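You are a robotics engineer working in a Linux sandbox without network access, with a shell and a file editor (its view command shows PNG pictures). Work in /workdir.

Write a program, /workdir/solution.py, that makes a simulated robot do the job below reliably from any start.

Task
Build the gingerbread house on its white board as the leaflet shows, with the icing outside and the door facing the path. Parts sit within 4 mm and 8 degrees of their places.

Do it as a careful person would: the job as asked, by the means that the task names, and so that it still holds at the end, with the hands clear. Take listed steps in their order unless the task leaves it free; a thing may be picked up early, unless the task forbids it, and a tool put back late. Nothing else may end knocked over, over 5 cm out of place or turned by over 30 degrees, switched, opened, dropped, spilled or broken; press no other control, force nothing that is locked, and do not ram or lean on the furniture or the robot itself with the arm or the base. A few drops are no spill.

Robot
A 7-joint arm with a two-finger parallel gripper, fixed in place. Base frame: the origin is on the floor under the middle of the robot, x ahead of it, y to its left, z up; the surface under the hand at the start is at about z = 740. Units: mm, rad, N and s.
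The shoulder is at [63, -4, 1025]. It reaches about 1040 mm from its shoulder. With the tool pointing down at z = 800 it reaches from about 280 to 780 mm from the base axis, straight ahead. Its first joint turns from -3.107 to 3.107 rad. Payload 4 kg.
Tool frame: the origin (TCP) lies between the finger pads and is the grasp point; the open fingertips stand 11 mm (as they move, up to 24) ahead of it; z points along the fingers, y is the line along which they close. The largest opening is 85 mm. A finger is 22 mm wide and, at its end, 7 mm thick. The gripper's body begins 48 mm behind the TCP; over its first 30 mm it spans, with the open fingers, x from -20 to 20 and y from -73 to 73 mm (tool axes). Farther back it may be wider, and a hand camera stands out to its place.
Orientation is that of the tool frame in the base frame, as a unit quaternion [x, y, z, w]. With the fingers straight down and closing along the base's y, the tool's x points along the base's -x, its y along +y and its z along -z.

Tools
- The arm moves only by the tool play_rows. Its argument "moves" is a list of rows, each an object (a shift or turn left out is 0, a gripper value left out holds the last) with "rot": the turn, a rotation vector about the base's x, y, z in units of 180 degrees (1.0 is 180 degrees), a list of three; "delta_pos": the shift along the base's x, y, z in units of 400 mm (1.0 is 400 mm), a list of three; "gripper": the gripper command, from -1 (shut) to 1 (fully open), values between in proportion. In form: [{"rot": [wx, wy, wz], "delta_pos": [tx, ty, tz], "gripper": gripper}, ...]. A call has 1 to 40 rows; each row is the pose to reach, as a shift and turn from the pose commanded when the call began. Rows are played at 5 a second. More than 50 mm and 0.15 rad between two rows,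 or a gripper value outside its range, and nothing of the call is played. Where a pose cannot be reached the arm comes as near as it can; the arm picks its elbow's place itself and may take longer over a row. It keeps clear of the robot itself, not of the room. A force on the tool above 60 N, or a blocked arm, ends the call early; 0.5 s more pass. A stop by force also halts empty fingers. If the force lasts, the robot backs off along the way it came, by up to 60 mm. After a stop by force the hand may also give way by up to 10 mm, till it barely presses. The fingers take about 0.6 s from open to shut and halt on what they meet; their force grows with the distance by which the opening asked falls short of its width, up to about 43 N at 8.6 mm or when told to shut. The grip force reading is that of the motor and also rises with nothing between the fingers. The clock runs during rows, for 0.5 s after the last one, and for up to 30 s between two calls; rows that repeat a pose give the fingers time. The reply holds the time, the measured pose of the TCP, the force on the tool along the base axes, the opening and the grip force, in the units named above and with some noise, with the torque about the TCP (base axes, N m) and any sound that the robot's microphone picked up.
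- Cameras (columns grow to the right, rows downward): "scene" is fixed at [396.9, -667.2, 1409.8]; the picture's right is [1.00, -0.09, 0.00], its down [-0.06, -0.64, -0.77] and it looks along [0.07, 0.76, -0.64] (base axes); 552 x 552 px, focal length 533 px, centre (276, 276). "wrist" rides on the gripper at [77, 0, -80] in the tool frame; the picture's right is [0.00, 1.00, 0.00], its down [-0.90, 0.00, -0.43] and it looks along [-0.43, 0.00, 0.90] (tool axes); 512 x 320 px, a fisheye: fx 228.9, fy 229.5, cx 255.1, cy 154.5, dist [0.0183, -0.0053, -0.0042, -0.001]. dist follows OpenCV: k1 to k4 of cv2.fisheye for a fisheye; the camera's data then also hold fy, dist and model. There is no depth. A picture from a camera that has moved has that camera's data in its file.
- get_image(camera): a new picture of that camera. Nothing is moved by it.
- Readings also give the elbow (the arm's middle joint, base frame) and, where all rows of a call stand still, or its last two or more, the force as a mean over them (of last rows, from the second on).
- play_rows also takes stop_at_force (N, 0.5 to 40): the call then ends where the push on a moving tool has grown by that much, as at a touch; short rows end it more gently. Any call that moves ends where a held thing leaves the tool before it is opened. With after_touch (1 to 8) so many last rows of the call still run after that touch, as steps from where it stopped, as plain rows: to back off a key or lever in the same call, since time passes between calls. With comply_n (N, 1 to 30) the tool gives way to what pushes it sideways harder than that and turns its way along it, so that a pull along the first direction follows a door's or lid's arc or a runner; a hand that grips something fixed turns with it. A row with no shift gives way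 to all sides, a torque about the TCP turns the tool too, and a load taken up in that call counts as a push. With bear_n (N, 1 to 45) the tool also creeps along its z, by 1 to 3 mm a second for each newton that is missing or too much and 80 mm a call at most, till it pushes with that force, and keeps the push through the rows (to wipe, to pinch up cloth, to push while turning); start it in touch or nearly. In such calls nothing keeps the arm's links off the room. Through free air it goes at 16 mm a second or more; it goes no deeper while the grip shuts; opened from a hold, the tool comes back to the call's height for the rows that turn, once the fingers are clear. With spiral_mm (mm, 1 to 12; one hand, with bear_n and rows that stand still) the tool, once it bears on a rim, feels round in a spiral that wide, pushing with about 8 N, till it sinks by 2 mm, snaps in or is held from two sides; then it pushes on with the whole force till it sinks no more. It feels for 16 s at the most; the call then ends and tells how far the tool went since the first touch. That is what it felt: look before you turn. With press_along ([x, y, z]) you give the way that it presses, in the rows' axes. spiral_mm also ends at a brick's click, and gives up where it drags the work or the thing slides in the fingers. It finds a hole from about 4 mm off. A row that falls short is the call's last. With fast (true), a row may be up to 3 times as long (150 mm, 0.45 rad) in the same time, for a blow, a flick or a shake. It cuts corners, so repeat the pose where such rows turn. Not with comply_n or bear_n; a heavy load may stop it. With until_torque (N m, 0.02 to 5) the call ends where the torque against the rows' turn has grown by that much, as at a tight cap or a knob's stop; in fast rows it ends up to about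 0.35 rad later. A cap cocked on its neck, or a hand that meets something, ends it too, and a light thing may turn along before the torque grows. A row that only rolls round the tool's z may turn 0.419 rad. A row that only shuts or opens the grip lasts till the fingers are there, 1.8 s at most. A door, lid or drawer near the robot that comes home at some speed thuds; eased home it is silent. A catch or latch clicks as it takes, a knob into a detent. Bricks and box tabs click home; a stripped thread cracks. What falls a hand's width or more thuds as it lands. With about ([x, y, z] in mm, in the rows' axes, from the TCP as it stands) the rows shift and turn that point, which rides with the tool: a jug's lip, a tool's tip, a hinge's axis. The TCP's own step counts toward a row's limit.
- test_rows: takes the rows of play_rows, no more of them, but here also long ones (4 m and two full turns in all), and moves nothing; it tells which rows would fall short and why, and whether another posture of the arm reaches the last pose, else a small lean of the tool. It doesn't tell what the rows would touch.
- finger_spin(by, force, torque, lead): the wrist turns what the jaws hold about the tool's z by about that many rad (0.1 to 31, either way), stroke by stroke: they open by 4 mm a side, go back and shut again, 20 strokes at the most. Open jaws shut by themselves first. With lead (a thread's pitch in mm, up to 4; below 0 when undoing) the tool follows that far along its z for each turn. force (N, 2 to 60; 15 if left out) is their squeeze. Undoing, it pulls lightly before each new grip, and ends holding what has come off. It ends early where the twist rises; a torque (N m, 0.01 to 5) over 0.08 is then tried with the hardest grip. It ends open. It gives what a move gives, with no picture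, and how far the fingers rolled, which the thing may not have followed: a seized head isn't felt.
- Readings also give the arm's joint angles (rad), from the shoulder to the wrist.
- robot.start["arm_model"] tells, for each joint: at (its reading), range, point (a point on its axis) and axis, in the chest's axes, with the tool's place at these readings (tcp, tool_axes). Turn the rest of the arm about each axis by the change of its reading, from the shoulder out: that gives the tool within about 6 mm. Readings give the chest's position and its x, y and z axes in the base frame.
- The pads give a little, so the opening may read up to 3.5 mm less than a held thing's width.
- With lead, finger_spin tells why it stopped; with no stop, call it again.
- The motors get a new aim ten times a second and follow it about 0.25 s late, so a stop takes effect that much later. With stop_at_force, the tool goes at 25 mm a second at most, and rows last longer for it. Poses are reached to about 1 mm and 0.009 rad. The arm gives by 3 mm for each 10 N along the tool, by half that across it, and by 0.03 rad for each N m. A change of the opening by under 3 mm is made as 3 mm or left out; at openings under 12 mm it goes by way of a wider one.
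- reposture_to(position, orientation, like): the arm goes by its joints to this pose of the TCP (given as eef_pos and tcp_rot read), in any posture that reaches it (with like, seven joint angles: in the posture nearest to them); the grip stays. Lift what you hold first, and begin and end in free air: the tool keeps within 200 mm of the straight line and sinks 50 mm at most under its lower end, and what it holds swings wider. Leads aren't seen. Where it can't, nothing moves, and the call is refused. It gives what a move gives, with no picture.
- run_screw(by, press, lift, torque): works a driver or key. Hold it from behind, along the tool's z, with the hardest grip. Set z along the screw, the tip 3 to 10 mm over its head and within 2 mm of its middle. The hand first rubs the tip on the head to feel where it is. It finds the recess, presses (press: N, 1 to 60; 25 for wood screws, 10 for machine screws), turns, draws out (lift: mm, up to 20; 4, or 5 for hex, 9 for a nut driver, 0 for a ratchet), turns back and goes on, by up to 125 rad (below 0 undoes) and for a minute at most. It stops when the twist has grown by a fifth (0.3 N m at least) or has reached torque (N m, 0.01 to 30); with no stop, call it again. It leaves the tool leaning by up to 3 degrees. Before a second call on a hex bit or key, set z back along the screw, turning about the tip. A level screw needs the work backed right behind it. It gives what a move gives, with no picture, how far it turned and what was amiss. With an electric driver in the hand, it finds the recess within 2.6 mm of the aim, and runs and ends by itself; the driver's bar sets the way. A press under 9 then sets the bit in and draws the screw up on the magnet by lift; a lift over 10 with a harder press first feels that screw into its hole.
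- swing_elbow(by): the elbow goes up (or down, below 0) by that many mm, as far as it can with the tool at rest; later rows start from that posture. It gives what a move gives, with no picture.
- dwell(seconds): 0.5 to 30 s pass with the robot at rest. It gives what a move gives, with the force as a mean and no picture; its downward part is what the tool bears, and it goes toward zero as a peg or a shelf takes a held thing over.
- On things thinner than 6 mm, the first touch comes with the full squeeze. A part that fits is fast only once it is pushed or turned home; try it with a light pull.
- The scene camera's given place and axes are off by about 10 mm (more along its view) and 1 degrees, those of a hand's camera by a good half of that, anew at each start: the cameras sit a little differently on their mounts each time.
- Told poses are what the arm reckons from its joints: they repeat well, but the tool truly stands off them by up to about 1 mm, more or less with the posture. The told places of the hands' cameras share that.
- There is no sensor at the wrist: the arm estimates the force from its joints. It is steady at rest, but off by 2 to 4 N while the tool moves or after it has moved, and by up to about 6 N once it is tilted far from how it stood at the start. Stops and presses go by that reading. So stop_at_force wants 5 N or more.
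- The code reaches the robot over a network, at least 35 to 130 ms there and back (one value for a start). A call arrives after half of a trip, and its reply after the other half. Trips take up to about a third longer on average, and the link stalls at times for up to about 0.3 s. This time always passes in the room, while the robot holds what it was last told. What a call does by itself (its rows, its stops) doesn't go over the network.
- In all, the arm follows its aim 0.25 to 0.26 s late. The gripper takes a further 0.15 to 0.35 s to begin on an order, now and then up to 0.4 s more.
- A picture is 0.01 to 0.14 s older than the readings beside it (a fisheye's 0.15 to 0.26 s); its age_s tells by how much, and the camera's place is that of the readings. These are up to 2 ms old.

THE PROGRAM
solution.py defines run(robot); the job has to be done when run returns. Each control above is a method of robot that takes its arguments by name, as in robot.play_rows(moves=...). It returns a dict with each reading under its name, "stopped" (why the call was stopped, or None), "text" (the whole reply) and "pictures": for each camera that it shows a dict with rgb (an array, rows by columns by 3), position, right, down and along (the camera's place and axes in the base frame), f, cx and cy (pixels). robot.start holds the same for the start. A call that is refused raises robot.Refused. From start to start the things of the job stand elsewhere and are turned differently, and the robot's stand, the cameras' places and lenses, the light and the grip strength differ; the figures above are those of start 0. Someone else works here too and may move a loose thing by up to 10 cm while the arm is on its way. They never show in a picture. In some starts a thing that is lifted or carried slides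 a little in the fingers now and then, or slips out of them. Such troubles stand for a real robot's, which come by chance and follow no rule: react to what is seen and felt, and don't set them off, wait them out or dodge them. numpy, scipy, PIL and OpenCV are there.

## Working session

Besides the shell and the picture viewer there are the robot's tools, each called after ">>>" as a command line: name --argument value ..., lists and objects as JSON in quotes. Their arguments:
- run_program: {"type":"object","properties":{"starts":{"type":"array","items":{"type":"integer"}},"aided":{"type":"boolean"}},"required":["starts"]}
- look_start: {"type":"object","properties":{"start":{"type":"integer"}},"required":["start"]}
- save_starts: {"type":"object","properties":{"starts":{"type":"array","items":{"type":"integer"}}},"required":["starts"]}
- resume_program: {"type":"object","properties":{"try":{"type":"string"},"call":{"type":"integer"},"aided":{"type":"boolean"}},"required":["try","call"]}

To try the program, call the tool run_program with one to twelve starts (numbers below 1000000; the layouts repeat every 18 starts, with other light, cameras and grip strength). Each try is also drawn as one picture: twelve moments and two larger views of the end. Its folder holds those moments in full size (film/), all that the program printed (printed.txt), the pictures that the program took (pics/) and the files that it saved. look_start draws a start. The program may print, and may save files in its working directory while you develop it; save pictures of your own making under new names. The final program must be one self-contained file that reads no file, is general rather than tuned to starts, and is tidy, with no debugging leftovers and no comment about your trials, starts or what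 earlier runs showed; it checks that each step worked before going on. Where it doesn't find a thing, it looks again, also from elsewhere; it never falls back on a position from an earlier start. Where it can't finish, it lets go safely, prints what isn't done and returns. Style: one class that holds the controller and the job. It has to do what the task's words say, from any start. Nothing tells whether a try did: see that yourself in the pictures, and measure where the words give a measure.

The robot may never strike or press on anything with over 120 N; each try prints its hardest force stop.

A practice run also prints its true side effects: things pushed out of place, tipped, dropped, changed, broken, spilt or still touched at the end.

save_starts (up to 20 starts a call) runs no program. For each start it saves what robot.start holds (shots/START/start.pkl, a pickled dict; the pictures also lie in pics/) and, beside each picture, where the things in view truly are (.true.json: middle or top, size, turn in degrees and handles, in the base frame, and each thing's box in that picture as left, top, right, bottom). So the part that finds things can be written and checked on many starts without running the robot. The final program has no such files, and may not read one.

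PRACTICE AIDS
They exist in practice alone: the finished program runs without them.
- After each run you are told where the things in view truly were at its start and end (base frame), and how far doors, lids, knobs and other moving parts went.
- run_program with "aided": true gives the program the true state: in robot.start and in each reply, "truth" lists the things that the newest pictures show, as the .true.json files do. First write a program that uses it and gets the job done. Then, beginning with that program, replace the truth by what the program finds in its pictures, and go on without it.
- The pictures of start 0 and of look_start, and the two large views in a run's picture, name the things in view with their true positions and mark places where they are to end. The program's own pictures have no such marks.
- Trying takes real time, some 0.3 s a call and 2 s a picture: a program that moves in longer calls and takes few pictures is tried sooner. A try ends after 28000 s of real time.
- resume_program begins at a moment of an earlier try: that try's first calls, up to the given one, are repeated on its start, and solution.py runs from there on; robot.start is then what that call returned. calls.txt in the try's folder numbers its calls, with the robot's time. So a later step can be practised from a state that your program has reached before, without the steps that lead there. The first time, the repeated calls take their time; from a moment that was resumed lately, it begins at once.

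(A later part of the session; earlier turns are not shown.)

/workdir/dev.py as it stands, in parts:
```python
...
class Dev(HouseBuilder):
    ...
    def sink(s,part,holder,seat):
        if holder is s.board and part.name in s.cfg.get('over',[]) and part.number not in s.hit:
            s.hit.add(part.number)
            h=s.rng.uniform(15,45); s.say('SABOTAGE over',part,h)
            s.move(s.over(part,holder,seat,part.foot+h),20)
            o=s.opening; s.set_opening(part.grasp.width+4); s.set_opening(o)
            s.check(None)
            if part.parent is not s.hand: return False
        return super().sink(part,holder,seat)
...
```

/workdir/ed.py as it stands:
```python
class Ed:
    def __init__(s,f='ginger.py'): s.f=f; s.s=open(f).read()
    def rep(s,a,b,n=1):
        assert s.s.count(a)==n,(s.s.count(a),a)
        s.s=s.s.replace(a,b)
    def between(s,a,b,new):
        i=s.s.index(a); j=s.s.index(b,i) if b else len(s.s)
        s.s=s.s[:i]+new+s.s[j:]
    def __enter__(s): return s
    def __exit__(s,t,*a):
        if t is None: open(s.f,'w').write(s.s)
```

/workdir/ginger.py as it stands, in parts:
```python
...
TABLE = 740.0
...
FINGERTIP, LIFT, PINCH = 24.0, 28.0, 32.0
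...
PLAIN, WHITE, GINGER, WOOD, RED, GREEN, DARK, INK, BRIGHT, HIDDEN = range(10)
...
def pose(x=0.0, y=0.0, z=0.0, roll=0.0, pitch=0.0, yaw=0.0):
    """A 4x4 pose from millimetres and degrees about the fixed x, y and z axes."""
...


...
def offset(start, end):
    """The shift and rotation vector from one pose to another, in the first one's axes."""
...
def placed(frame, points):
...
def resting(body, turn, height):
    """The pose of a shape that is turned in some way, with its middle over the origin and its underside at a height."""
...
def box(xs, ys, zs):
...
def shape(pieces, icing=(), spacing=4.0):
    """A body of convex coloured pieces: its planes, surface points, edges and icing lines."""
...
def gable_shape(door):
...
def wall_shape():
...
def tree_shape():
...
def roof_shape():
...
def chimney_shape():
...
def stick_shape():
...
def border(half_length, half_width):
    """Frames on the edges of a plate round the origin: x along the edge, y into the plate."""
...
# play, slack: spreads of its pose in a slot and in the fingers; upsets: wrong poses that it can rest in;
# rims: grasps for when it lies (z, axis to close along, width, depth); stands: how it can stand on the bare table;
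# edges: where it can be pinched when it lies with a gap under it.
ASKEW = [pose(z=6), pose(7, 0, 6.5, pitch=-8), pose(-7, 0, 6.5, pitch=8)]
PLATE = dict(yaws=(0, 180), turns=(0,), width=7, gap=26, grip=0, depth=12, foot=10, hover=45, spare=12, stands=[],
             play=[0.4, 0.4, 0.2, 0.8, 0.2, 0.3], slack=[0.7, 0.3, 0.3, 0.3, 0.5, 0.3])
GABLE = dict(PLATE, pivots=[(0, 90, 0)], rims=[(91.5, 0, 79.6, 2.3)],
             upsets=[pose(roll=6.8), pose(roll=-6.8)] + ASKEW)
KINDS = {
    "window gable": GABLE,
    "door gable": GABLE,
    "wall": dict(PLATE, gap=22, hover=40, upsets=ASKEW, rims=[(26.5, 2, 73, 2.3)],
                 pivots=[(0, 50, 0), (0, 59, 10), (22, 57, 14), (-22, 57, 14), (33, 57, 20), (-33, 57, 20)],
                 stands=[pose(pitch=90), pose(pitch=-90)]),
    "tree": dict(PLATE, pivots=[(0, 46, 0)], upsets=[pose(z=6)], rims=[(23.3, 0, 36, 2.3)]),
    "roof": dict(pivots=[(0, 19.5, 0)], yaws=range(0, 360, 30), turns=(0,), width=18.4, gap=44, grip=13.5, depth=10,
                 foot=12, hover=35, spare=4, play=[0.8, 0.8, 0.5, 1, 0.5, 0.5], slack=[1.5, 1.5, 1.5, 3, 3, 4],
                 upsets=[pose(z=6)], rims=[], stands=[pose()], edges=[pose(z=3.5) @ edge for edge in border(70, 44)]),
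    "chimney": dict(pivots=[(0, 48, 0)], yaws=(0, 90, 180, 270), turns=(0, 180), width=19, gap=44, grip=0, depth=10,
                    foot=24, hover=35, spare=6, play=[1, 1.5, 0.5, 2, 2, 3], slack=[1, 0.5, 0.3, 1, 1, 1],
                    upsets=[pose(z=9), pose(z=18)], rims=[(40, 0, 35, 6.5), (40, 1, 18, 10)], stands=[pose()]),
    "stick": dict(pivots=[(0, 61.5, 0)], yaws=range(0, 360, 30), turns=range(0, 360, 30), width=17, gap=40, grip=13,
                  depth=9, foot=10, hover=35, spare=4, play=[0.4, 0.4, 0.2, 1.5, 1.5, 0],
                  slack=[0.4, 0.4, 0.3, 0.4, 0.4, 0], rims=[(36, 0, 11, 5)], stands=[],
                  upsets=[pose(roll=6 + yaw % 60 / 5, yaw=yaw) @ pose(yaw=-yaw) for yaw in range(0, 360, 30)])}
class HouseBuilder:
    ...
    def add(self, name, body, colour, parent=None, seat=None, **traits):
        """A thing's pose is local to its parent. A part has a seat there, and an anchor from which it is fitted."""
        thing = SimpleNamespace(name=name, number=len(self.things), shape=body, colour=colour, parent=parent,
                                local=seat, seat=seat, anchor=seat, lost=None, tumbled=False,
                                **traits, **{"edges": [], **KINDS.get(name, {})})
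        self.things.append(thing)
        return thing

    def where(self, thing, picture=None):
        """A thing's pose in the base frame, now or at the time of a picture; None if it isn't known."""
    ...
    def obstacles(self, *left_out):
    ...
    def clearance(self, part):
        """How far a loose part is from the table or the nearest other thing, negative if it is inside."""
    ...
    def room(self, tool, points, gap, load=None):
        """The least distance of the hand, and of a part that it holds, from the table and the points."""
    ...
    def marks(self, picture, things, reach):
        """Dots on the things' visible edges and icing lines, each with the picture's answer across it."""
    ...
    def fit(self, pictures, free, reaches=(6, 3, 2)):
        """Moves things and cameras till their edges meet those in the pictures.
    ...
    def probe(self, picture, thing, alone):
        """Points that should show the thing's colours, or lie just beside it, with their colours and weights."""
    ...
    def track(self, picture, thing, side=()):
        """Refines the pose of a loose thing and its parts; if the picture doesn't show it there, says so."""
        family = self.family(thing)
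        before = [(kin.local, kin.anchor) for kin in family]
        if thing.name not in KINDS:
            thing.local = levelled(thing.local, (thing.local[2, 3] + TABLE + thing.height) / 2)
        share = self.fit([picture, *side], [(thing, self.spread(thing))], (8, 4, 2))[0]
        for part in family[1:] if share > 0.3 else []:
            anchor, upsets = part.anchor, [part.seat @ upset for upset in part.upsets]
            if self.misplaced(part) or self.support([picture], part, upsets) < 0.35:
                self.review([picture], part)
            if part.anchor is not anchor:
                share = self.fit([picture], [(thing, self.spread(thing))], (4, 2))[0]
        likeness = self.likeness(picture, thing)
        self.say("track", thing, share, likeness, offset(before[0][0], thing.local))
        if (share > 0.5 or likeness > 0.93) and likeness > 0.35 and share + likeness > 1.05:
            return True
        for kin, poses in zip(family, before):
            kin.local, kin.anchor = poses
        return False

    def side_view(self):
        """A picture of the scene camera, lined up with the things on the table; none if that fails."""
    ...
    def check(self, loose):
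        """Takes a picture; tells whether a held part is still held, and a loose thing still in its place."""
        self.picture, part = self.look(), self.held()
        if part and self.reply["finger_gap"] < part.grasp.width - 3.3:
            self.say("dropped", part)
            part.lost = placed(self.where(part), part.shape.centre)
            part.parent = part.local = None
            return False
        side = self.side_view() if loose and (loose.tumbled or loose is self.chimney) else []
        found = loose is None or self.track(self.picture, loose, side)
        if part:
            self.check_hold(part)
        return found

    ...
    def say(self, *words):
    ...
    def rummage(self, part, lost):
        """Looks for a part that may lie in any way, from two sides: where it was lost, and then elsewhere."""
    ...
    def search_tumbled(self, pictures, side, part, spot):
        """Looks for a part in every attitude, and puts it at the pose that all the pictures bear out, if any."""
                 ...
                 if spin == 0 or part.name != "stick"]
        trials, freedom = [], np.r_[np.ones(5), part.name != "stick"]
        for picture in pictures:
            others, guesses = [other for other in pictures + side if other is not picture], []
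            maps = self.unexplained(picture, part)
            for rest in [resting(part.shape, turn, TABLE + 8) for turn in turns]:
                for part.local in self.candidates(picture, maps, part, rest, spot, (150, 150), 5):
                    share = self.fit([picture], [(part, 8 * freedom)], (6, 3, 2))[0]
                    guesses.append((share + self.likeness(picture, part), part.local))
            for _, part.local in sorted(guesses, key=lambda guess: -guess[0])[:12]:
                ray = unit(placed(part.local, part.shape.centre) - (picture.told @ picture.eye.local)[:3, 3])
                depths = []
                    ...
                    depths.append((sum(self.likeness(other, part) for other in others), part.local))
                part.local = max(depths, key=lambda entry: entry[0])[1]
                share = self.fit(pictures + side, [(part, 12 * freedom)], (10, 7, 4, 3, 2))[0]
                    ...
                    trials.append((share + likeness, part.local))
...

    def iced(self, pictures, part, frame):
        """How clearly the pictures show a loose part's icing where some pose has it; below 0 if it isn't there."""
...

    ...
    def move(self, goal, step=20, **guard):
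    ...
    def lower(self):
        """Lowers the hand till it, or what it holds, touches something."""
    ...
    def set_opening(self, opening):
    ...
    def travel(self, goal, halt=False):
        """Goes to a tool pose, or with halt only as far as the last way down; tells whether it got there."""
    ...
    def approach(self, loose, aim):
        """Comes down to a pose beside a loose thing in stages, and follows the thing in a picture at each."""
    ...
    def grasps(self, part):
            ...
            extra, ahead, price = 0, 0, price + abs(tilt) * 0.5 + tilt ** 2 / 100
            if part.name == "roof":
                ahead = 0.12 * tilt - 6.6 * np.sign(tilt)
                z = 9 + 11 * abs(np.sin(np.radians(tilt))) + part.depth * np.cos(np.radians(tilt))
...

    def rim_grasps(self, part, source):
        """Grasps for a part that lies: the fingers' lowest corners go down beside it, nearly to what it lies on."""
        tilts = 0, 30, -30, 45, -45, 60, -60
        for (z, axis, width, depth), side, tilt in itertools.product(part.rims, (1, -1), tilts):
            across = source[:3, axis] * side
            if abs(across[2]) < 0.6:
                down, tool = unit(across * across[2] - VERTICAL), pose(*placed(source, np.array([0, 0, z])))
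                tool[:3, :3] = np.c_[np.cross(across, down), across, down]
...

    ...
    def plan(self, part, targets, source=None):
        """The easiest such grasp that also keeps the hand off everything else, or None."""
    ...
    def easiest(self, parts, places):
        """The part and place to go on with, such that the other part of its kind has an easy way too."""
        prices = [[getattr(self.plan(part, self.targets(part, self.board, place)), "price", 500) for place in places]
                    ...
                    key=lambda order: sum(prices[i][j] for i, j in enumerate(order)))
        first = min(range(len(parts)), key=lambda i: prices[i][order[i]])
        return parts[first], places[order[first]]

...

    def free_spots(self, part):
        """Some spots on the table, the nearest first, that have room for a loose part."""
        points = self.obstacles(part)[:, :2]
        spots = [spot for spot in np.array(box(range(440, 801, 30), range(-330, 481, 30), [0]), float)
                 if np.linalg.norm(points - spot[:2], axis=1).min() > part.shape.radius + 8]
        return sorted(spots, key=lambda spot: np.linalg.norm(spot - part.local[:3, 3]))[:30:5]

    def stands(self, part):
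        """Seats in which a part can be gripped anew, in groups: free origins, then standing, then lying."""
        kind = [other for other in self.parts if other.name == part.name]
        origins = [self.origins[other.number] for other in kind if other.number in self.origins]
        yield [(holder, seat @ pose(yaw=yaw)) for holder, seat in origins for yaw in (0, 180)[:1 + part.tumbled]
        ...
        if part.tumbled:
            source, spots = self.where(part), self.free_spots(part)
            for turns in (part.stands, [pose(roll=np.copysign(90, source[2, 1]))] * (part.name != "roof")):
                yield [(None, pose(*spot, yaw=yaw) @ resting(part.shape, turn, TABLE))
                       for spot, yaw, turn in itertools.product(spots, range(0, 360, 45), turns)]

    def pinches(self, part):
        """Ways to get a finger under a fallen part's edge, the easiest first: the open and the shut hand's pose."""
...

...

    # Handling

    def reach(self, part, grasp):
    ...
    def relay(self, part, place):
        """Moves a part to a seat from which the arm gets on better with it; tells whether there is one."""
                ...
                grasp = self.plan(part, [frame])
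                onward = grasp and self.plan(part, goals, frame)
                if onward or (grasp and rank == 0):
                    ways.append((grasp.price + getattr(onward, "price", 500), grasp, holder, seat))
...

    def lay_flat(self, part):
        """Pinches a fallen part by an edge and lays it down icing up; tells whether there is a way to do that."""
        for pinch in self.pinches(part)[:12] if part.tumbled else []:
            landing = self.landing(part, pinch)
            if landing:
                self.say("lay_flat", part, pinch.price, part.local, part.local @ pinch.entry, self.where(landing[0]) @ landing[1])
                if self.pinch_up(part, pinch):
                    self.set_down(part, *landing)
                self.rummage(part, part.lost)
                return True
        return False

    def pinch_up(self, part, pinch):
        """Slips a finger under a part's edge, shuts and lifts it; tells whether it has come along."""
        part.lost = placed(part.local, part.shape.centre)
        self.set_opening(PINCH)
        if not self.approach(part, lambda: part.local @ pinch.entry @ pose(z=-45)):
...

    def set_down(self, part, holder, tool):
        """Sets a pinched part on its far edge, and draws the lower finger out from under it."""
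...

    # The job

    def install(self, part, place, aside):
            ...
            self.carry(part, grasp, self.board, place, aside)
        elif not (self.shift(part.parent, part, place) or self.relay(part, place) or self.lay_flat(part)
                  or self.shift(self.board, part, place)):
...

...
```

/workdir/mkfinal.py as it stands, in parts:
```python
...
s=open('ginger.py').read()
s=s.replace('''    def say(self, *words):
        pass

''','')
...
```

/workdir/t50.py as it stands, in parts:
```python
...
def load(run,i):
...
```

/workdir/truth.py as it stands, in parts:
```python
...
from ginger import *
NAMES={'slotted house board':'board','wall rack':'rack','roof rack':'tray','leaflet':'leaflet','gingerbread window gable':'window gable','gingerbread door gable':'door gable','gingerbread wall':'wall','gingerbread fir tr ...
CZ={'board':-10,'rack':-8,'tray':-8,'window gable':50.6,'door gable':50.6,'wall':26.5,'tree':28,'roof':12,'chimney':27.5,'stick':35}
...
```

```bash
cd /workdir && cat > t53.py <<'EOF'
from t50 import *
import re
from truth import NAMES
SH={'window gable':gable_shape(False),'door gable':gable_shape(True),'wall':wall_shape(),'tree':tree_shape(),'roof':roof_shape(),'chimney':chimney_shape(),'stick':stick_shape()}
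rows=[]
for f in sorted(glob.glob('runs/02[4-9]*/dev.txt')+glob.glob('runs/03*/dev.txt')):
    txt=open(f).read()
    if 'guess' not in txt: continue
    try: L=pickle.load(open(f.replace('dev.txt','log.pkl'),'rb'))
    except Exception: continue
    idx=0; cur=[]
    for l in txt.split('\n'):
        if l.startswith('#'): idx=int(l[1:].split()[0])
        m=re.match(r'\s+guess ([a-z ]+) (\S+) (\S+) (\S+) \[(.*?)\]',l)
        if m:
            n=m[1]; P=pose(*map(float,m[5].split())); c=placed(P,SH[n].centre)
            ts=[t for e in L[max(idx-1,0):idx+2] for t in e['truth'] or [] if NAMES.get(t['name'])==n]
            if not ts: continue
            t=min(ts,key=lambda t:np.linalg.norm(c-t['centre']))
            cur.append((float(m[2]),float(m[3]),float(m[4]),np.linalg.norm(c-t['centre']),abs(t['tilt']-np.degrees(np.arccos(np.clip(P[2,2],-1,1))))))
        if 'tumbled' in l and cur:
            ok=[c for c in cur if -4<c[2]<5]
            best=max(ok,key=lambda c:c[0]+c[1],default=None)
            wrong=max([c for c in ok if c[3]>20],key=lambda c:c[0]+c[1],default=None)
            if 'None' in l or wrong and wrong[0]+wrong[1]>1.25: print(f[5:16],idx,n,'None' if 'None' in l else 'ok','best',best and np.array(best).round(2).tolist(),'wrong',wrong and np.array(wrong).round(2).tolist())
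            cur=[]
    del L
EOF
python t53.py
```

```text
025_start1/ 71 wall None best [0.54, 0.74, -3.36, 16.45, 156.01] wrong [0.48, 0.62, -2.53, 82.62, 95.27]
025_start1/ 74 wall None best [0.27, 0.5, 1.7, 126.55, 125.25] wrong [0.27, 0.5, 1.7, 126.55, 125.25]
025_start1/ 77 wall None best [0.2, 0.64, -0.39, 674.29, 39.05] wrong [0.2, 0.64, -0.39, 674.29, 39.05]
025_start3/ 40 wall None best [0.41, 0.63, -3.48, 43.16, 123.51] wrong [0.41, 0.63, -3.48, 43.16, 123.51]
025_start3/ 43 wall None best [0.36, 0.54, -0.92, 471.11, 34.32] wrong [0.36, 0.54, -0.92, 471.11, 34.32]
025_start3/ 46 wall None best None wrong None
025_start3/ 49 wall None best [0.35, 0.65, -3.48, 31.79, 65.42] wrong [0.35, 0.65, -3.48, 31.79, 65.42]
026_start45 146 stick None best [0.68, 0.77, -3.37, 28.66, 8.42] wrong [0.68, 0.77, -3.37, 28.66, 8.42]
026_start45 149 stick ok best [0.87, 0.82, -1.2, 1.35, 1.99] wrong [0.64, 0.79, -3.47, 34.71, 2.74]
026_start45 193 stick None best [0.46, 0.71, -0.03, 94.7, 16.17] wrong [0.46, 0.71, -0.03, 94.7, 16.17]
026_start45 196 stick None best [0.42, 0.91, 4.25, 108.96, 5.91] wrong [0.42, 0.91, 4.25, 108.96, 5.91]
026_start45 199 stick None best [0.52, 0.83, -2.33, 103.91, 87.41] wrong [0.52, 0.83, -2.33, 103.91, 87.41]
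026_start45 202 stick None best [0.36, 0.72, -3.5, 414.0, 86.24] wrong [0.36, 0.72, -3.5, 414.0, 86.24]
034_start0/ 101 roof None best [0.64, 0.89, 3.16, 10.64, 7.29] wrong [0.41, 0.83, -3.47, 27.28, 19.94]
034_start0/ 104 roof ok best [0.81, 0.9, 1.97, 16.97, 2.35] wrong [0.78, 0.89, 4.12, 25.9, 3.88]
034_start1/ 76 roof None best [0.69, 0.87, 0.33, 5.77, 5.65] wrong [0.54, 0.69, 0.36, 28.68, 24.01]
034_start3/ 95 roof None best [0.7, 0.75, -3.4, 1.77, 2.25] wrong None
034_start3/ 98 roof None best [0.73, 0.77, -2.6, 1.52, 1.51] wrong [0.25, 0.44, 1.55, 243.39, 10.6]
034_start3/ 101 roof None best [0.31, 0.73, 0.36, 39.17, 4.47] wrong [0.31, 0.73, 0.36, 39.17, 4.47]
034_start3/ 104 roof None best [0.33, 0.65, 0.77, 367.18, 3.73] wrong [0.33, 0.65, 0.77, 367.18, 3.73]
034_start5/ 104 roof None best [0.66, 0.78, -0.43, 1.04, 1.13] wrong [0.37, 0.54, 0.06, 68.02, 77.59]
034_start5/ 107 roof None best [0.59, 0.75, -1.25, 2.89, 2.18] wrong [0.4, 0.87, -3.87, 45.74, 17.62]
034_start5/ 110 roof None best [0.27, 0.34, 2.94, 367.43, 38.84] wrong [0.27, 0.34, 2.94, 367.43, 38.84]
034_start5/ 113 roof None best [0.39, 0.54, 2.11, 477.21, 3.12] wrong [0.39, 0.54, 2.11, 477.21, 3.12]
034_start7/ 94 roof None best [0.67, 0.91, -1.25, 2.59, 1.64] wrong [0.53, 0.71, -3.5, 71.93, 30.8]
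034_start7/ 97 roof None best [0.36, 0.68, -3.47, 181.35, 19.55] wrong [0.36, 0.68, -3.47, 181.35, 19.55]
034_start7/ 100 roof None best [0.13, 0.42, -2.63, 440.37, 15.52] wrong [0.13, 0.42, -2.63, 440.37, 15.52]
034_start7/ 103 roof None best [0.42, 0.69, -3.44, 55.73, 42.54] wrong [0.42, 0.69, -3.44, 55.73, 42.54]
034_start8/ 77 roof ok best [0.87, 0.79, 0.2, 0.76, 0.6] wrong [0.56, 0.73, -0.99, 30.45, 1.8]
034_start8/ 95 roof None best [0.56, 0.76, -3.46, 38.26, 31.07] wrong [0.56, 0.76, -3.46, 38.26, 31.07]
034_start8/ 98 roof None best [0.52, 0.79, -3.46, 135.87, 16.29] wrong [0.52, 0.79, -3.46, 135.87, 16.29]
034_start8/ 101 roof None best [0.27, 0.58, 4.14, 204.13, 15.75] wrong [0.27, 0.58, 4.14, 204.13, 15.75]
034_start8/ 104 roof None best [0.31, 0.35, -3.45, 329.58, 66.18] wrong [0.31, 0.35, -3.45, 329.58, 66.18]
```

```bash
cd /workdir && cat > e14.py <<'EOF'
from ed import Ed
with Ed() as e:
    # rims
    e.between('''# rims: grasps for when it lies''','''ASKEW =''','''# rims: grasps for when it lies (y, z, axis to close along, width, depth); edges: where a finger may get under it;
# stands, lies: how it can be set down loose.
''')
    e.rep('''hover=45, spare=12, stands=[],
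             play=[0.4, 0.4, 0.2, 0.8, 0.2, 0.3], slack=[0.7, 0.3, 0.3, 0.3, 0.5, 0.3])''','''hover=45, spare=12, stands=[],
             play=[0.4, 0.4, 0.2, 0.8, 0.2, 0.3], slack=[0.7, 0.3, 0.3, 0.3, 0.5, 0.3])''')
    e.rep('rims=[(91.5, 0, 79.6, 2.3)]','rims=[(0, 91.5, 0, 79.6, 2.3)]')
    e.rep('rims=[(26.5, 2, 73, 2.3)]','rims=[(0, 26.5, 2, 73, 2.3)]')
    e.rep('rims=[(23.3, 0, 36, 2.3)]','rims=[(0, 23.3, 0, 36, 2.3)]')
    e.rep('''upsets=[pose(z=6)], rims=[], stands=[pose()], edges=[pose(z=3.5) @ edge for edge in border(70, 44)]),''',
          '''upsets=[pose(z=6)], rims=[(-4.25, 3.5, 1, 79.5, 1.5)], stands=[pose()],
                 lies=[pose(roll=159.5), pose(roll=-159.5)], edges=[pose(z=3.5) @ edge for edge in border(70, 44)]),''')
    e.rep('''upsets=[pose(z=9), pose(z=18)], rims=[(40, 0, 35, 6.5), (40, 1, 18, 10)], stands=[pose()]),''',
          '''upsets=[pose(z=9), pose(z=18)], rims=[(0, 40, 0, 35, 6.5), (0, 40, 1, 18, 10)], stands=[pose()]),''')
    e.rep('rims=[(36, 0, 11, 5)]','rims=[(0, 36, 0, 11, 5)]')
    e.rep('''**traits, **{"edges": [], **KINDS.get(name, {})})''','''**{"edges": [], "lies": [pose(roll=90), pose(roll=-90)], **KINDS.get(name, {})},
                                **traits)''')
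    e.rep('''        tilts = 0, 30, -30, 45, -45, 60, -60
        for (z, axis, width, depth), side, tilt''','''        tilts = [30, -30, 45, -45, 60, -60] + [0] * (part.name != "roof")
        for (y, z, axis, width, depth), side, tilt''')
    e.rep('''pose(*placed(source, np.array([0, 0, z])))''','''pose(*placed(source, np.array([0, y, z])))''')
    e.rep('''        if part.name == "roof":
            self.set_opening(23)''','''        if part.name == "roof" and not grasp.rim:
            self.set_opening(23)''')
    e.between('''    def free_spots(self, part):''','''    def stands(self, part):''','''    def free_spots(self, part):
        """Some spots on the table, the nearest to the robot first, and on the tray that have room for a loose part."""
        def free(spots, *left_out):
            points = self.obstacles(part, *left_out)[:, :2]
            return [spot for spot in spots if np.linalg.norm(points - spot[:2], axis=1).min() > part.shape.radius + 8]

        table = free(np.array(box(range(440, 801, 30), range(-330, 481, 30), [TABLE])))
        table.sort(key=lambda spot: np.linalg.norm(spot - part.local[:3, 3]))
        return table[:30:5] + free(placed(self.tray.local, np.array(box([0], (-70, -25, 20), [0]))), self.tray)

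''')
    e.rep('"""Some spots on the table, the nearest to the robot first, and on the tray that have room for a loose part."""',
          '"""Some spots that have room for a loose part: on the table near it, and on the tray."""')
    e.rep('''            source, spots = self.where(part), self.free_spots(part)
            for turns in (part.stands, [pose(roll=np.copysign(90, source[2, 1]))] * (part.name != "roof")):
                yield [(None, pose(*spot, yaw=yaw) @ resting(part.shape, turn, TABLE))
''','''            spots = self.free_spots(part)
            for turns in (part.stands, part.lies):
                yield [(None, pose(*spot, yaw=yaw) @ resting(part.shape, turn, 0))
''')
    e.between('''    def pinches(self, part):''','''    # Handling
''','''    def pinches(self, part, source):
        """Ways to get a finger under a fallen part's edge, the easiest first: the open and the shut hand's pose."""
        others, own, found = self.obstacles(part), placed(source, part.shape.cloud), []
        for edge, angle, skew, spin in itertools.product(part.edges, range(0, 41, 10), range(-50, 51, 25), (0, 180)):
            under = edge @ pose(pitch=180 * ((source @ edge)[2, 2] > 0))
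            hand = pose(yaw=skew) @ pose(y=-12, roll=-90) @ pose(yaw=spin)
            entry = under @ pose(z=3.5, roll=angle) @ pose(z=3 - PINCH / 2) @ hand
            inward = [source @ entry @ pose(z=-back) for back in (0, 15, 30, 45)]
            upward = [pose(z=height) @ inward[0] for height in (15, 40, 65, 90)]
            price = max(map(strain, (inward[0], inward[-1], upward[-1]))) + angle + abs(skew) / 2
            if (np.isfinite(price) and self.room(inward[0], own, PINCH) > 1.5
                    and all(self.room(tool, others, PINCH) > 3 for tool in inward + upward)):
                found.append(SimpleNamespace(price=price, edge=edge, entry=entry, tool=under @ hand, width=7,
                                             pads=np.eye(4), slack=[2, 2, 0.3, 0.5, 0.5, 2]))
        return sorted(found, key=lambda pinch: pinch.price)

    def landing(self, part, pinch):
        """A tool pose at which a pinched part stands on its far edge, icing up, and the hand can draw back; or None."""
        points, found = self.obstacles(part), []
        load = SimpleNamespace(shape=part.shape, local=np.linalg.inv(pinch.tool))
        for spot, yaw, slope in itertools.product(self.free_spots(part), range(0, 360, 30), (25, 33, 45)):
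            lean = resting(part.shape, pose(roll=-slope) @ np.linalg.inv(pinch.edge), 0)
            tool = pose(*spot, yaw=yaw) @ lean @ pinch.tool
            way = [tool, tool @ pose(z=-45), pose(z=15) @ tool, pose(z=40) @ tool]
            found.append((max(map(strain, way)) + slope + np.linalg.norm(spot[:2]) / 6, way))
        for price, way in sorted(found, key=lambda entry: entry[0]):
            if (np.isfinite(price) and all(self.room(tool, points, 46) > 5 for tool in way[:2])
                    and all(self.room(tool, points, 7, load) > 12 for tool in way[2:])):
                return way[0]
        return None

''')
    e.rep('''                onward = grasp and self.plan(part, goals, frame)
''','''                onward = grasp and (self.plan(part, goals, frame) or next(iter(self.pinches(part, frame)), None))
''')
    e.between('''    def lay_flat(self, part):''','''    def pinch_up(''','''    def lay_flat(self, part):
        """Pinches a fallen part by an edge and lays it down icing up; tells whether there is a way to do that."""
        for pinch in self.pinches(part, part.local)[:12] if part.parent is None else []:
            landing = self.landing(part, pinch)
            if landing is not None:
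                self.say("lay_flat", part, pinch.price, part.local, part.local @ pinch.entry, landing)
                if self.pinch_up(part, pinch) and (self.travel(pose(z=40) @ landing) | True) and self.check(None):
                    self.lower()
                    self.set_opening(46)
                    part.lost = placed(self.where(part), part.shape.centre)
                    self.move(self.hand.local @ pose(z=-45), 5, stop_at_force=10)
                self.rummage(part, part.lost)
                return True
        return False

''')
    e.rep('''                if self.pinch_up(part, pinch) and (self.travel(pose(z=40) @ landing) | True) and self.check(None):
                    self.lower()
                    self.set_opening(46)
                    part.lost = placed(self.where(part), part.shape.centre)
                    self.move(self.hand.local @ pose(z=-45), 5, stop_at_force=10)
''','''                if self.pinch_up(part, pinch):
                    self.set_down(part, landing)
''')
    e.between('''    def set_down(self, part, holder, tool):''','''    # The job
''','''    def set_down(self, part, landing):
        """Sets a pinched part on its far edge, and draws the lower finger out from under it."""
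        self.approach(None, lambda: pose(z=40) @ landing)
        if part.parent is self.hand:
            self.lower()
            self.set_opening(46)
            part.lost = placed(self.where(part), part.shape.centre)
            self.move(self.hand.local @ pose(z=-45), 5, stop_at_force=10)

''')
    e.rep('''self.relay(part, place) or self.lay_flat(part)''','''self.lay_flat(part) or self.relay(part, place)''')
    e.rep('''        first = min(range(len(parts)), key=lambda i: prices[i][order[i]])''','''        first = min(range(len(parts)), key=lambda i: (not parts[i].tumbled, prices[i][order[i]]))''')
    e.rep('"""The part and place to go on with, such that the other part of its kind has an easy way too."""',
          '"""The part and place to go on with, a fallen part first, such that its twin has an easy way too."""')
    # seeing
    e.rep('''        side = self.side_view() if loose and (loose.tumbled or loose is self.chimney) else []
        found = loose is None or self.track(self.picture, loose, side)
''','''        unclear = loose and (loose.tumbled or loose is self.chimney
                             or (self.probe(self.picture, loose, False)[1] != PLAIN).sum() < 40)
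        found = loose is None or self.track(self.picture, loose, self.side_view() if unclear else [])
''')
    e.rep('''        likeness = self.likeness(picture, thing)
        self.say("track", thing, share, likeness, offset(before[0][0], thing.local))
        if (share > 0.5 or likeness > 0.93) and likeness > 0.35 and share + likeness > 1.05:
''','''        likeness = max(self.likeness(view, thing) for view in (picture, *side))
        self.say("track", thing, share, likeness, offset(before[0][0], thing.local))
        if (share > 0.5 or likeness > 0.93) and (likeness > 0.35 or share > 0.85) and share + likeness > 1.05:
''')
    e.between('''                part.local = max(depths, key=lambda entry: entry[0])[1]''','''    def iced(self''','''                trials.append(weigh(max(depths, key=lambda entry: entry[0])[1]))
        best = max(trials, key=lambda trial: trial[0])[2]
        trials += [weigh(best @ pose(*step * sign)) for step in 7 * np.diag(freedom)[:5] for sign in (1, -1)]
        merit, share, best = max(trials, key=lambda trial: trial[0])
        sure = min(share - 0.7, merit - 1.5) > (-0.08 if part.shape.radius > 55 else 0)
        part.local = max([best, best @ pose(yaw=180)], key=lambda way: self.iced(pictures, part, way)) if sure else None
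        self.say("tumbled", part, part.local, merit, share)
        return sure

''')
    e.rep('''        trials, freedom = [], np.r_[np.ones(5), part.name != "stick"]
''','''        trials, freedom = [], np.r_[np.ones(5), part.name != "stick"]

        def weigh(frame):
            part.local = frame
            share = self.fit(pictures + side, [(part, 12 * freedom)], (10, 7, 4, 3, 2))[0]
            likeness = np.mean([self.likeness(other, part) for other in pictures])
            self.say("guess", part, share, likeness, self.clearance(part), part.local)
            return (share + likeness) * (-4 < self.clearance(part) < 5), share, part.local

''')
with Ed('dev.py') as e:
    e.rep('''part.name in s.cfg.get('over',[]) and part.number not in s.hit:
            s.hit.add(part.number)''','''part.name in s.cfg.get('over',[]) and part.name not in s.hit and (s.rng.random()<.5 or any(p.name==part.name and p.parent is s.board for p in s.parts) or sum(p.name==part.name for p in s.parts)==1):
            s.hit.add(part.name)''')
EOF
python e14.py && python mkfinal.py && grep -n "def search_tumbled" -A42 ginger.py
```

```text
final.py 1590 lines; too long: [407]
971:    def search_tumbled(self, pictures, side, part, spot):
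972-        """Looks for a part in every attitude, and puts it at the pose that all the pictures bear out, if any."""
973-        turns = [pose(roll=roll) @ pose(yaw=spin) for roll in range(0, 181, 30)
974-                 for spin in np.arange(0, 360, 360 / max(4 * round(3 * np.sin(np.radians(roll))), 1))
975-                 if spin == 0 or part.name != "stick"]
976-        trials, freedom = [], np.r_[np.ones(5), part.name != "stick"]
977-
978-        def weigh(frame):
979-            part.local = frame
980-            share = self.fit(pictures + side, [(part, 12 * freedom)], (10, 7, 4, 3, 2))[0]
981-            likeness = np.mean([self.likeness(other, part) for other in pictures])
982-            self.say("guess", part, share, likeness, self.clearance(part), part.local)
983-            return (share + likeness) * (-4 < self.clearance(part) < 5), share, part.local
984-
985-        for picture in pictures:
986-            others, guesses = [other for other in pictures + side if other is not picture], []
987-            maps = self.unexplained(picture, part)
988-            for rest in [resting(part.shape, turn, TABLE + 8) for turn in turns]:
989-                for part.local in self.candidates(picture, maps, part, rest, spot, (150, 150), 5):
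990-                    share = self.fit([picture], [(part, 8 * freedom)], (6, 3, 2))[0]
991-                    guesses.append((share + self.likeness(picture, part), part.local))
992-            for _, part.local in sorted(guesses, key=lambda guess: -guess[0])[:12]:
993-                ray = unit(placed(part.local, part.shape.centre) - (picture.told @ picture.eye.local)[:3, 3])
994-                depths = []
995-                for part.local in [pose(*ray * step) @ part.local for step in range(-70, 41, 5)]:
996-                    depths.append((sum(self.likeness(other, part) for other in others), part.local))
997-                trials.append(weigh(max(depths, key=lambda entry: entry[0])[1]))
998-        best = max(trials, key=lambda trial: trial[0])[2]
999-        trials += [weigh(best @ pose(*step * sign)) for step in 7 * np.diag(freedom)[:5] for sign in (1, -1)]
1000-        merit, share, best = max(trials, key=lambda trial: trial[0])
1001-        sure = min(share - 0.7, merit - 1.5) > (-0.08 if part.shape.radius > 55 else 0)
1002-        part.local = max([best, best @ pose(yaw=180)], key=lambda way: self.iced(pictures, part, way)) if sure else None
1003-        self.say("tumbled", part, part.local, merit, share)
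1004-        return sure
1005-
1006-    def iced(self, pictures, part, frame):
1007-        """How clearly the pictures show a loose part's icing where some pose has it; below 0 if it isn't there."""
1008-        part.local, evidence = frame, 0
1009-        for marks in filter(None, (self.marks(picture, [part], 2) for picture in pictures)):
1010-            met = (marks.merit * (np.abs(marks.spot) < marks.leeway[:, None])).max(1) > 0.2
1011-            evidence += (met[marks.icing] - 0.45).sum()
1012-        self.say("iced", part, frame, evidence)
1013-        return evidence
```

```bash
cd /workdir && cat dbg.py truth.py | head -70 && python - <<'EOF'
from ed import Ed
with Ed() as e:
    e.rep('''    return [pose(yaw=yaw) @ pose(share * along, -across)
            for yaw, along, across in zip(range(0, 360, 90), (half_length, half_width) * 2, (half_width, half_length) * 2)
            for share in (-0.72, -0.33, 0.33, 0.72)]''','''    halves = half_length, half_width
    return [pose(yaw=90 * k) @ pose(share * halves[k % 2], -halves[1 - k % 2])
            for k in range(4) for share in (-0.72, -0.33, 0.33, 0.72)]''')
    e.rep('(-1.15, 16.65), (6, 7.1))','(-1.15, 16.65), (-0.1, 7.1))')
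    e.rep('''            evidence += (met[marks.icing] - 0.45).sum()''','''            evidence += (met - 0.45) @ marks.trust''')
    e.rep('''    def iced(self, pictures, part, frame):
        """How clearly the pictures show a loose part's icing where some pose has it; below 0 if it isn't there."""''','''    def evidence(self, pictures, part, frame):
        """How many of a loose part's marks the pictures show where some pose has them, less those they don't."""''')
    e.rep('''        part.local = max([best, best @ pose(yaw=180)], key=lambda way: self.iced(pictures, part, way)) if sure else None
''','''        best = max([best, best @ pose(yaw=180)], key=functools.partial(self.evidence, pictures, part))
        part.local = best if sure else None
''')
EOF
grep -n "^#\|tumbled" runs/034_start1/dev.txt | sed -n '55,75p' | cut -c1-100
```

```text
import pickle,glob,sys
from ginger import *
import ginger
from truth import *
np.set_printoptions(suppress=True,precision=2,linewidth=200)
def p6(T): return np.r_[T[:3,3],Rotation.from_matrix(T[:3,:3]).as_euler('xyz',degrees=True)]
def o6(x): return np.r_[x[:3],np.degrees(x[3:])]
def draw(m,pic,things=None,s=3,crop=None,reach=2):
    im=np.clip(pic.rgb[...,::-1]*200,0,255).astype(np.uint8); im=cv2.resize(im,None,fx=s,fy=s,interpolation=cv2.INTER_CUBIC)
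    if things is None: things=[t for t in m.things if m.where(t) is not None]
    k=m.marks(pic,things,reach) if things else None
    if k is not None:
        met=(k.merit*(np.abs(k.spot)<1)).max(1)>0.2
        for p,tr,ok in zip(k.pixels,k.trust,met):
            cv2.circle(im,tuple((((p+.5)*s-.5)*16).astype(int)),int(16*1.2),(255,0,0) if not ok else (0,255,255) if tr<1 else (0,200,0),-1,cv2.LINE_AA,4)
    if crop: im=im[int(crop[1]*s):int(crop[3]*s),int(crop[0]*s):int(crop[2]*s)]
    return im
def sheet(ims,nc,name='v/a.png'):
    H=max(i.shape[0] for i in ims);W=max(i.shape[1] for i in ims)
    ims=[np.pad(i,((0,H-i.shape[0]),(0,W-i.shape[1]),(0,0))) for i in ims]
    while len(ims)%nc: ims.append(ims[0]*0)
    cv2.imwrite(name,np.vstack([np.hstack(ims[i:i+nc]) for i in range(0,len(ims),nc)]))
class R: pass
class Q(HouseBuilder):
    def say(s,*w):
        o=[]
        for x in w:
            if isinstance(x,SimpleNamespace): o.append(x.name)
            elif isinstance(x,np.ndarray) and x.shape==(4,4): o.append(str(p6(x)))
            elif isinstance(x,np.ndarray) and x.shape==(6,): o.append(str(o6(x)))
            elif isinstance(x,float): o.append(f'{x:.2f}')
            elif isinstance(x,list): o.append(str(np.array(x)))
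            else: o.append(str(x))
        print('  ',*o)
def blank(s=0):
    r=R(); r.start=pickle.load(open(f'/workdir/shots/{s}/start.pkl','rb')); return Q(r)
def world(s,truth=True):
    m=blank(s); T=layout(s)
    if truth:
        for t in m.things:
            if t.parent is None and t.name in T: t.local=T[t.name].pop(0)
    m.p0={k:m.develop(k,v) for k,v in m.robot.start['pictures'].items()}
    return m
def load(run,start=None):
    return pickle.load(open(glob.glob(f"/workdir/runs/{run:03d}_start{start if start is not None else chr(42)}/log.pkl")[0],"rb"))
def restore(m,e,state=True):
    m.note(e['reply'])
    th,eyes,mount=e['state'][:3]
    if state:
        for t,(p,l) in zip(m.things,th):
            t.parent=None if p is None else m.hand if p==-1 else m.things[p]; t.local=l
        for k,(l,w) in eyes.items(): m.eyes[k].local=l; m.eyes[k].white=w
    if state and len(e['state'])>5:
        m.bias=mount.copy()
        for t,(t.seat,t.anchor) in zip(m.things,e['state'][5]): pass
    elif state:
        for t in m.things: t.seat=t.anchor=t.local
    if state and len(e['state'])>3: m.pinch.local,m.opening=e['state'][3:5]
    return m.develop(e['camera'],e['data'])
def show(run,start,idx,nc=2,s=2,over=True,crop=None):
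    L=load(run,start); m=blank(0); ims=[]
    for i in idx:
        p=restore(m,L[i]); ims.append(draw(m,p,None if over else [],s=s,crop=crop)); cv2.putText(ims[-1],str(i),(5,25),0,.8,(0,255,255),2)
    sheet(ims,nc)
if __name__=='__main__':
    a=sys.argv; idx=[int(x) for x in a[3].split(',')]
    show(int(a[1]),int(a[2]),idx,nc=2 if len(idx)<=4 else 3,s=2 if len(idx)<=4 else 1.25,over=len(a)<5)
import json,glob,pickle,numpy as np
from ginger import *
NAMES={'slotted house board':'board','wall rack':'rack','roof rack':'tray','leaflet':'leaflet','gingerbread window gable':'window gable','gingerbread door gable':'door gable','gingerbread wall':'wall','gingerbread fir tree':'tree','gingerbread roof':'roof','gingerbread chimney':'chimney','peppermint stick':'stick'}
263:#79 c171 t=326 rummage wrist real=607 q=[-0.4  0.8 -0.3  0.9 -0.   1.6 -1.1]
295:   tumbled roof [ 523.6    23.11  761.49 -167.17    2.5     0.67] [1.66 1.67 1.67]
297:#81 c175 t=370 approach wrist real=785 q=[-1.1  0.7 -1.1  1.8  0.7  1.1  1.6]
299:#82 c177 t=372 approach wrist real=788 q=[-1.   0.8 -1.   1.9  0.8  0.9  1.5]
301:#83 c180 t=375 reach wrist real=791 q=[-1.   0.9 -0.9  1.9  0.9  0.8  1.4]
304:#84 c183 t=380 grip wrist real=797 q=[-1.   0.8 -0.9  1.9  0.9  0.9  1.5]
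306:#85 c185 t=381 take wrist real=799 q=[-1.   0.8 -1.   1.9  0.8  0.9  1.5]
310:#87 c188 t=388 approach wrist real=809 q=[ 0.5  0.8 -0.7  1.2  0.9  1.9  0.6]
315:#89 c191 t=391 approach wrist real=816 q=[ 0.5  0.9 -0.7  1.3  0.9  1.7  0.5]
321:#91 c195 t=395 put wrist real=827 q=[ 0.5  0.9 -0.6  1.4  0.9  1.6  0.4]
329:#93 c201 t=404 sink wrist real=841 q=[ 0.5  0.9 -0.7  1.3  0.9  1.7  0.5]
332:#94 c204 t=409 recover wrist real=846 q=[ 0.5  1.  -0.7  0.8  0.6  1.8  0.4]
344:#96 c207 t=416 rummage wrist real=859 q=[ 0.5  0.7 -0.9  1.3  0.7  1.6  0.7]
346:#97 c210 t=429 rummage wrist real=868 q=[-0.1  0.6 -0.3  1.3 -0.1  1.3 -1.2]
380:   tumbled roof [447.5  302.94 762.24 161.    -2.24   5.79] [1.59 1.59 1.62 1.65 1.65 1.65]
383:#99 c213 t=462 run scene real=1147 q=[-0.1  0.6 -0.3  1.2 -0.1  1.4 -1.2]
```

```bash
cd /workdir && ls && wc -l ginger.py && cat sabotage.json && cat dev.py
```

```text
__pycache__
ba.py
cols.pkl
dbg.py
dev.py
dev_wrapper.py
e1.py
e10.py
e11.py
e12.py
e13.py
e14.py
e2.py
e3.py
e4.py
e5.py
e6.py
e7.py
e8.py
e9.py
ed.py
ev.py
ev2.py
exp.json
exp1.py
explib.py
final.py
ginger.py
he14.npy
judge.py
lay.py
leaf.pkl
mkfinal.py
old
pics
plantest.py
resume.json
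runs
sabotage.json
sheet.py
shots
show.py
slides.py
solution.py
start0
t10.py
t11.py
t12.py
t13.py
t14.py
t15.py
t16.py
t20.pkl
t20.py
t21.py
t22.py
t23.py
t30.py
t31.py
t32.py
t32_a.pkl
t32_b.pkl
t32a.txt
t33.py
t34.py
t35.py
t40.py
t41.py
t42.py
t43.py
t44.py
t50.py
t51.py
t52.py
t53.py
truth.py
v
vis.py
1619 ginger.py
{"over":["roof"],"until":"roof"}
import ginger,pickle,traceback,sys,time,copy,os,json,glob
import numpy as np
from ginger import *
from truth import NAMES,tpose
np.set_printoptions(suppress=True,precision=2,linewidth=200)
def p6(T): return np.r_[T[:3,3],Rotation.from_matrix(T[:3,:3]).as_euler('xyz',degrees=True)]
class Counted:
    def __init__(s,robot): s._r=robot; s.n=0; s.start=robot.start; s.Refused=robot.Refused
    def __getattr__(s,k):
        f=getattr(s._r,k)
        def g(**kw):
            s.n+=1; o=f(**kw)
            for line in o.get('text','').split('\n'):
                if any(w in line.lower() for w in('sound','heard','thud','click','crack','left','slip')) : print('   TEXT',s.n,line[:200])
            return o
        return g
class Dev(HouseBuilder):
    def __init__(s,robot):
        s.cfg=json.load(open('/workdir/sabotage.json')) if os.path.exists('/workdir/sabotage.json') else {}; s.hit=set(); s.rng=np.random.default_rng()
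        s.log=[];s.truth=None;s.t0=time.time();s.last={}
        super().__init__(Counted(robot))
    def state(s):
        return [(None if t.parent is None else getattr(t.parent,'number',-1),t.local) for t in s.things],{k:(e.local,e.white) for k,e in s.eyes.items()},s.bias.copy(),s.pinch.local,s.opening,[(t.seat,t.anchor) for t in s.things],{k:(getattr(h,'number',None),l) for k,(h,l) in s.origins.items()}
    def look(s,camera='wrist'):
        o=s.robot.get_image(camera=camera); d=o['pictures'][camera]
        f=sys._getframe(1); h=s.held()
        while f.f_code.co_name=='check': f=f.f_back
        pic=s.develop(camera,d)
        d=dict(d); d['rgb']=np.asarray(d['rgb'],np.uint8)
        s.log.append(dict(tag=f.f_code.co_name,call=s.robot.n,camera=camera,data=d,truth=o.get('truth'),reply={k:v for k,v in s.reply.items() if k not in('pictures','truth')},state=s.state(),lifted=getattr(h,'lifted',False)))
        if camera=='wrist' or f.f_code.co_name!='side_view': print(f"#{len(s.log)-1} c{s.robot.n} t={s.reply['clock']:.0f} {f.f_code.co_name} {camera} real={time.time()-s.t0:.0f} q={np.array(s.reply['joint angles']).round(1)}")
        for t in camera=='wrist' and o.get('truth') or []:
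            n=NAMES.get(t['name'])
            if n is None: continue
            c=[x for x in s.things if x.name==n and s.where(x) is not None]
            if not c or n=='leaflet': continue
            x=min(c,key=lambda x:np.linalg.norm(placed(s.where(x),x.shape.centre)-t['centre']))
            e=placed(s.where(x),x.shape.centre)-t['centre']
            if x is h or np.linalg.norm(e)>4 and np.linalg.norm(e-s.last.get(x.number,0))>2: print('     TRUTH',n,t['centre'],t['yaw'],t['tilt'],'mine-true',e.round(1))
            s.last[x.number]=e
        return pic
    def put(s,part,holder,seat,aside=0):
        cfg=s.cfg
        if holder is s.board and part.name in cfg.get('kinds',[]) and part.number not in s.hit:
            s.hit.add(part.number)
            a=s.rng.uniform(0,6.28); r=s.rng.uniform(0,cfg.get('side',0)); h=s.rng.uniform(50,75)
            s.say('SABOTAGE',part,r,h)
            s.move(pose(z=h)@s.hand.local,20)
            if r>.1: s.move(pose(r*np.cos(a),r*np.sin(a))@s.hand.local,20)
            o=s.opening; s.set_opening(min(part.grasp.gap+8,85)); s.move(pose(z=15)@s.hand.local,20); s.set_opening(o)
            s.check(None)
            if part.parent is not s.hand: return False
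        return super().put(part,holder,seat,aside)
    def sink(s,part,holder,seat):
        if holder is s.board and part.name in s.cfg.get('over',[]) and part.name not in s.hit and (s.rng.random()<.5 or any(p.name==part.name and p.parent is s.board for p in s.parts) or sum(p.name==part.name for p in s.parts)==1):
            s.hit.add(part.name)
            h=s.rng.uniform(15,45); s.say('SABOTAGE over',part,h)
            s.move(s.over(part,holder,seat,part.foot+h),20)
            o=s.opening; s.set_opening(part.grasp.width+4); s.set_opening(o)
            s.check(None)
            if part.parent is not s.hand: return False
        return super().sink(part,holder,seat)
    def carry_out(s,name,places,aside):
        super().carry_out(name,places,aside)
        if name==s.cfg.get('until'): raise RuntimeError('enough')
    def say(s,*w):
        o=[]
        for x in w:
            if isinstance(x,SimpleNamespace): o.append(x.name)
            elif isinstance(x,np.ndarray) and x.shape==(4,4): o.append(str(p6(x)))
            elif isinstance(x,np.ndarray) and x.shape==(6,): o.append(str(np.r_[x[:3],np.degrees(x[3:])]))
            elif isinstance(x,float): o.append(f'{x:.2f}')
            elif isinstance(x,list): o.append(str(np.array(x)))
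            else: o.append(str(x).replace('\n',' | '))
        print('  ',*o)
def run(robot):
    out=sys.stdout; sys.stdout=open('dev.txt','w',buffering=1)
    b=Dev(robot)
    if robot.start['clock']>1:
        r,i=json.load(open('/workdir/resume.json'))
        e=pickle.load(open(f'/workdir/runs/{r}/log.pkl','rb'))[i]
        th,eyes,b.bias,b.pinch.local,b.opening,more,orig=e['state']; b.origins={k:(None if h is None else b.things[h],l) for k,(h,l) in orig.items()}; b.robot.n=e['call']
        for t,(p,l),(t.seat,t.anchor) in zip(b.things,th,more): t.parent=None if p is None else b.hand if p==-1 else b.things[p]; t.local=l
        for k,(l,w) in eyes.items(): b.eyes[k].local=l; b.eyes[k].white=w
        for t in b.parts: t.lifted=True
    try:
        if os.path.exists('/workdir/hook.py'): exec(open('/workdir/hook.py').read(),dict(globals(),b=b,robot=b.robot))
        else: b.build()
    except Exception: traceback.print_exc(file=sys.stdout); b.look()
    b.look('scene')
    pickle.dump(b.log,open('log.pkl','wb'))
    sys.stdout.flush(); sys.stdout=out
    print(*[l for l in open('dev.txt').read().split('\n') if l[:1] not in '# '][-3:])
```

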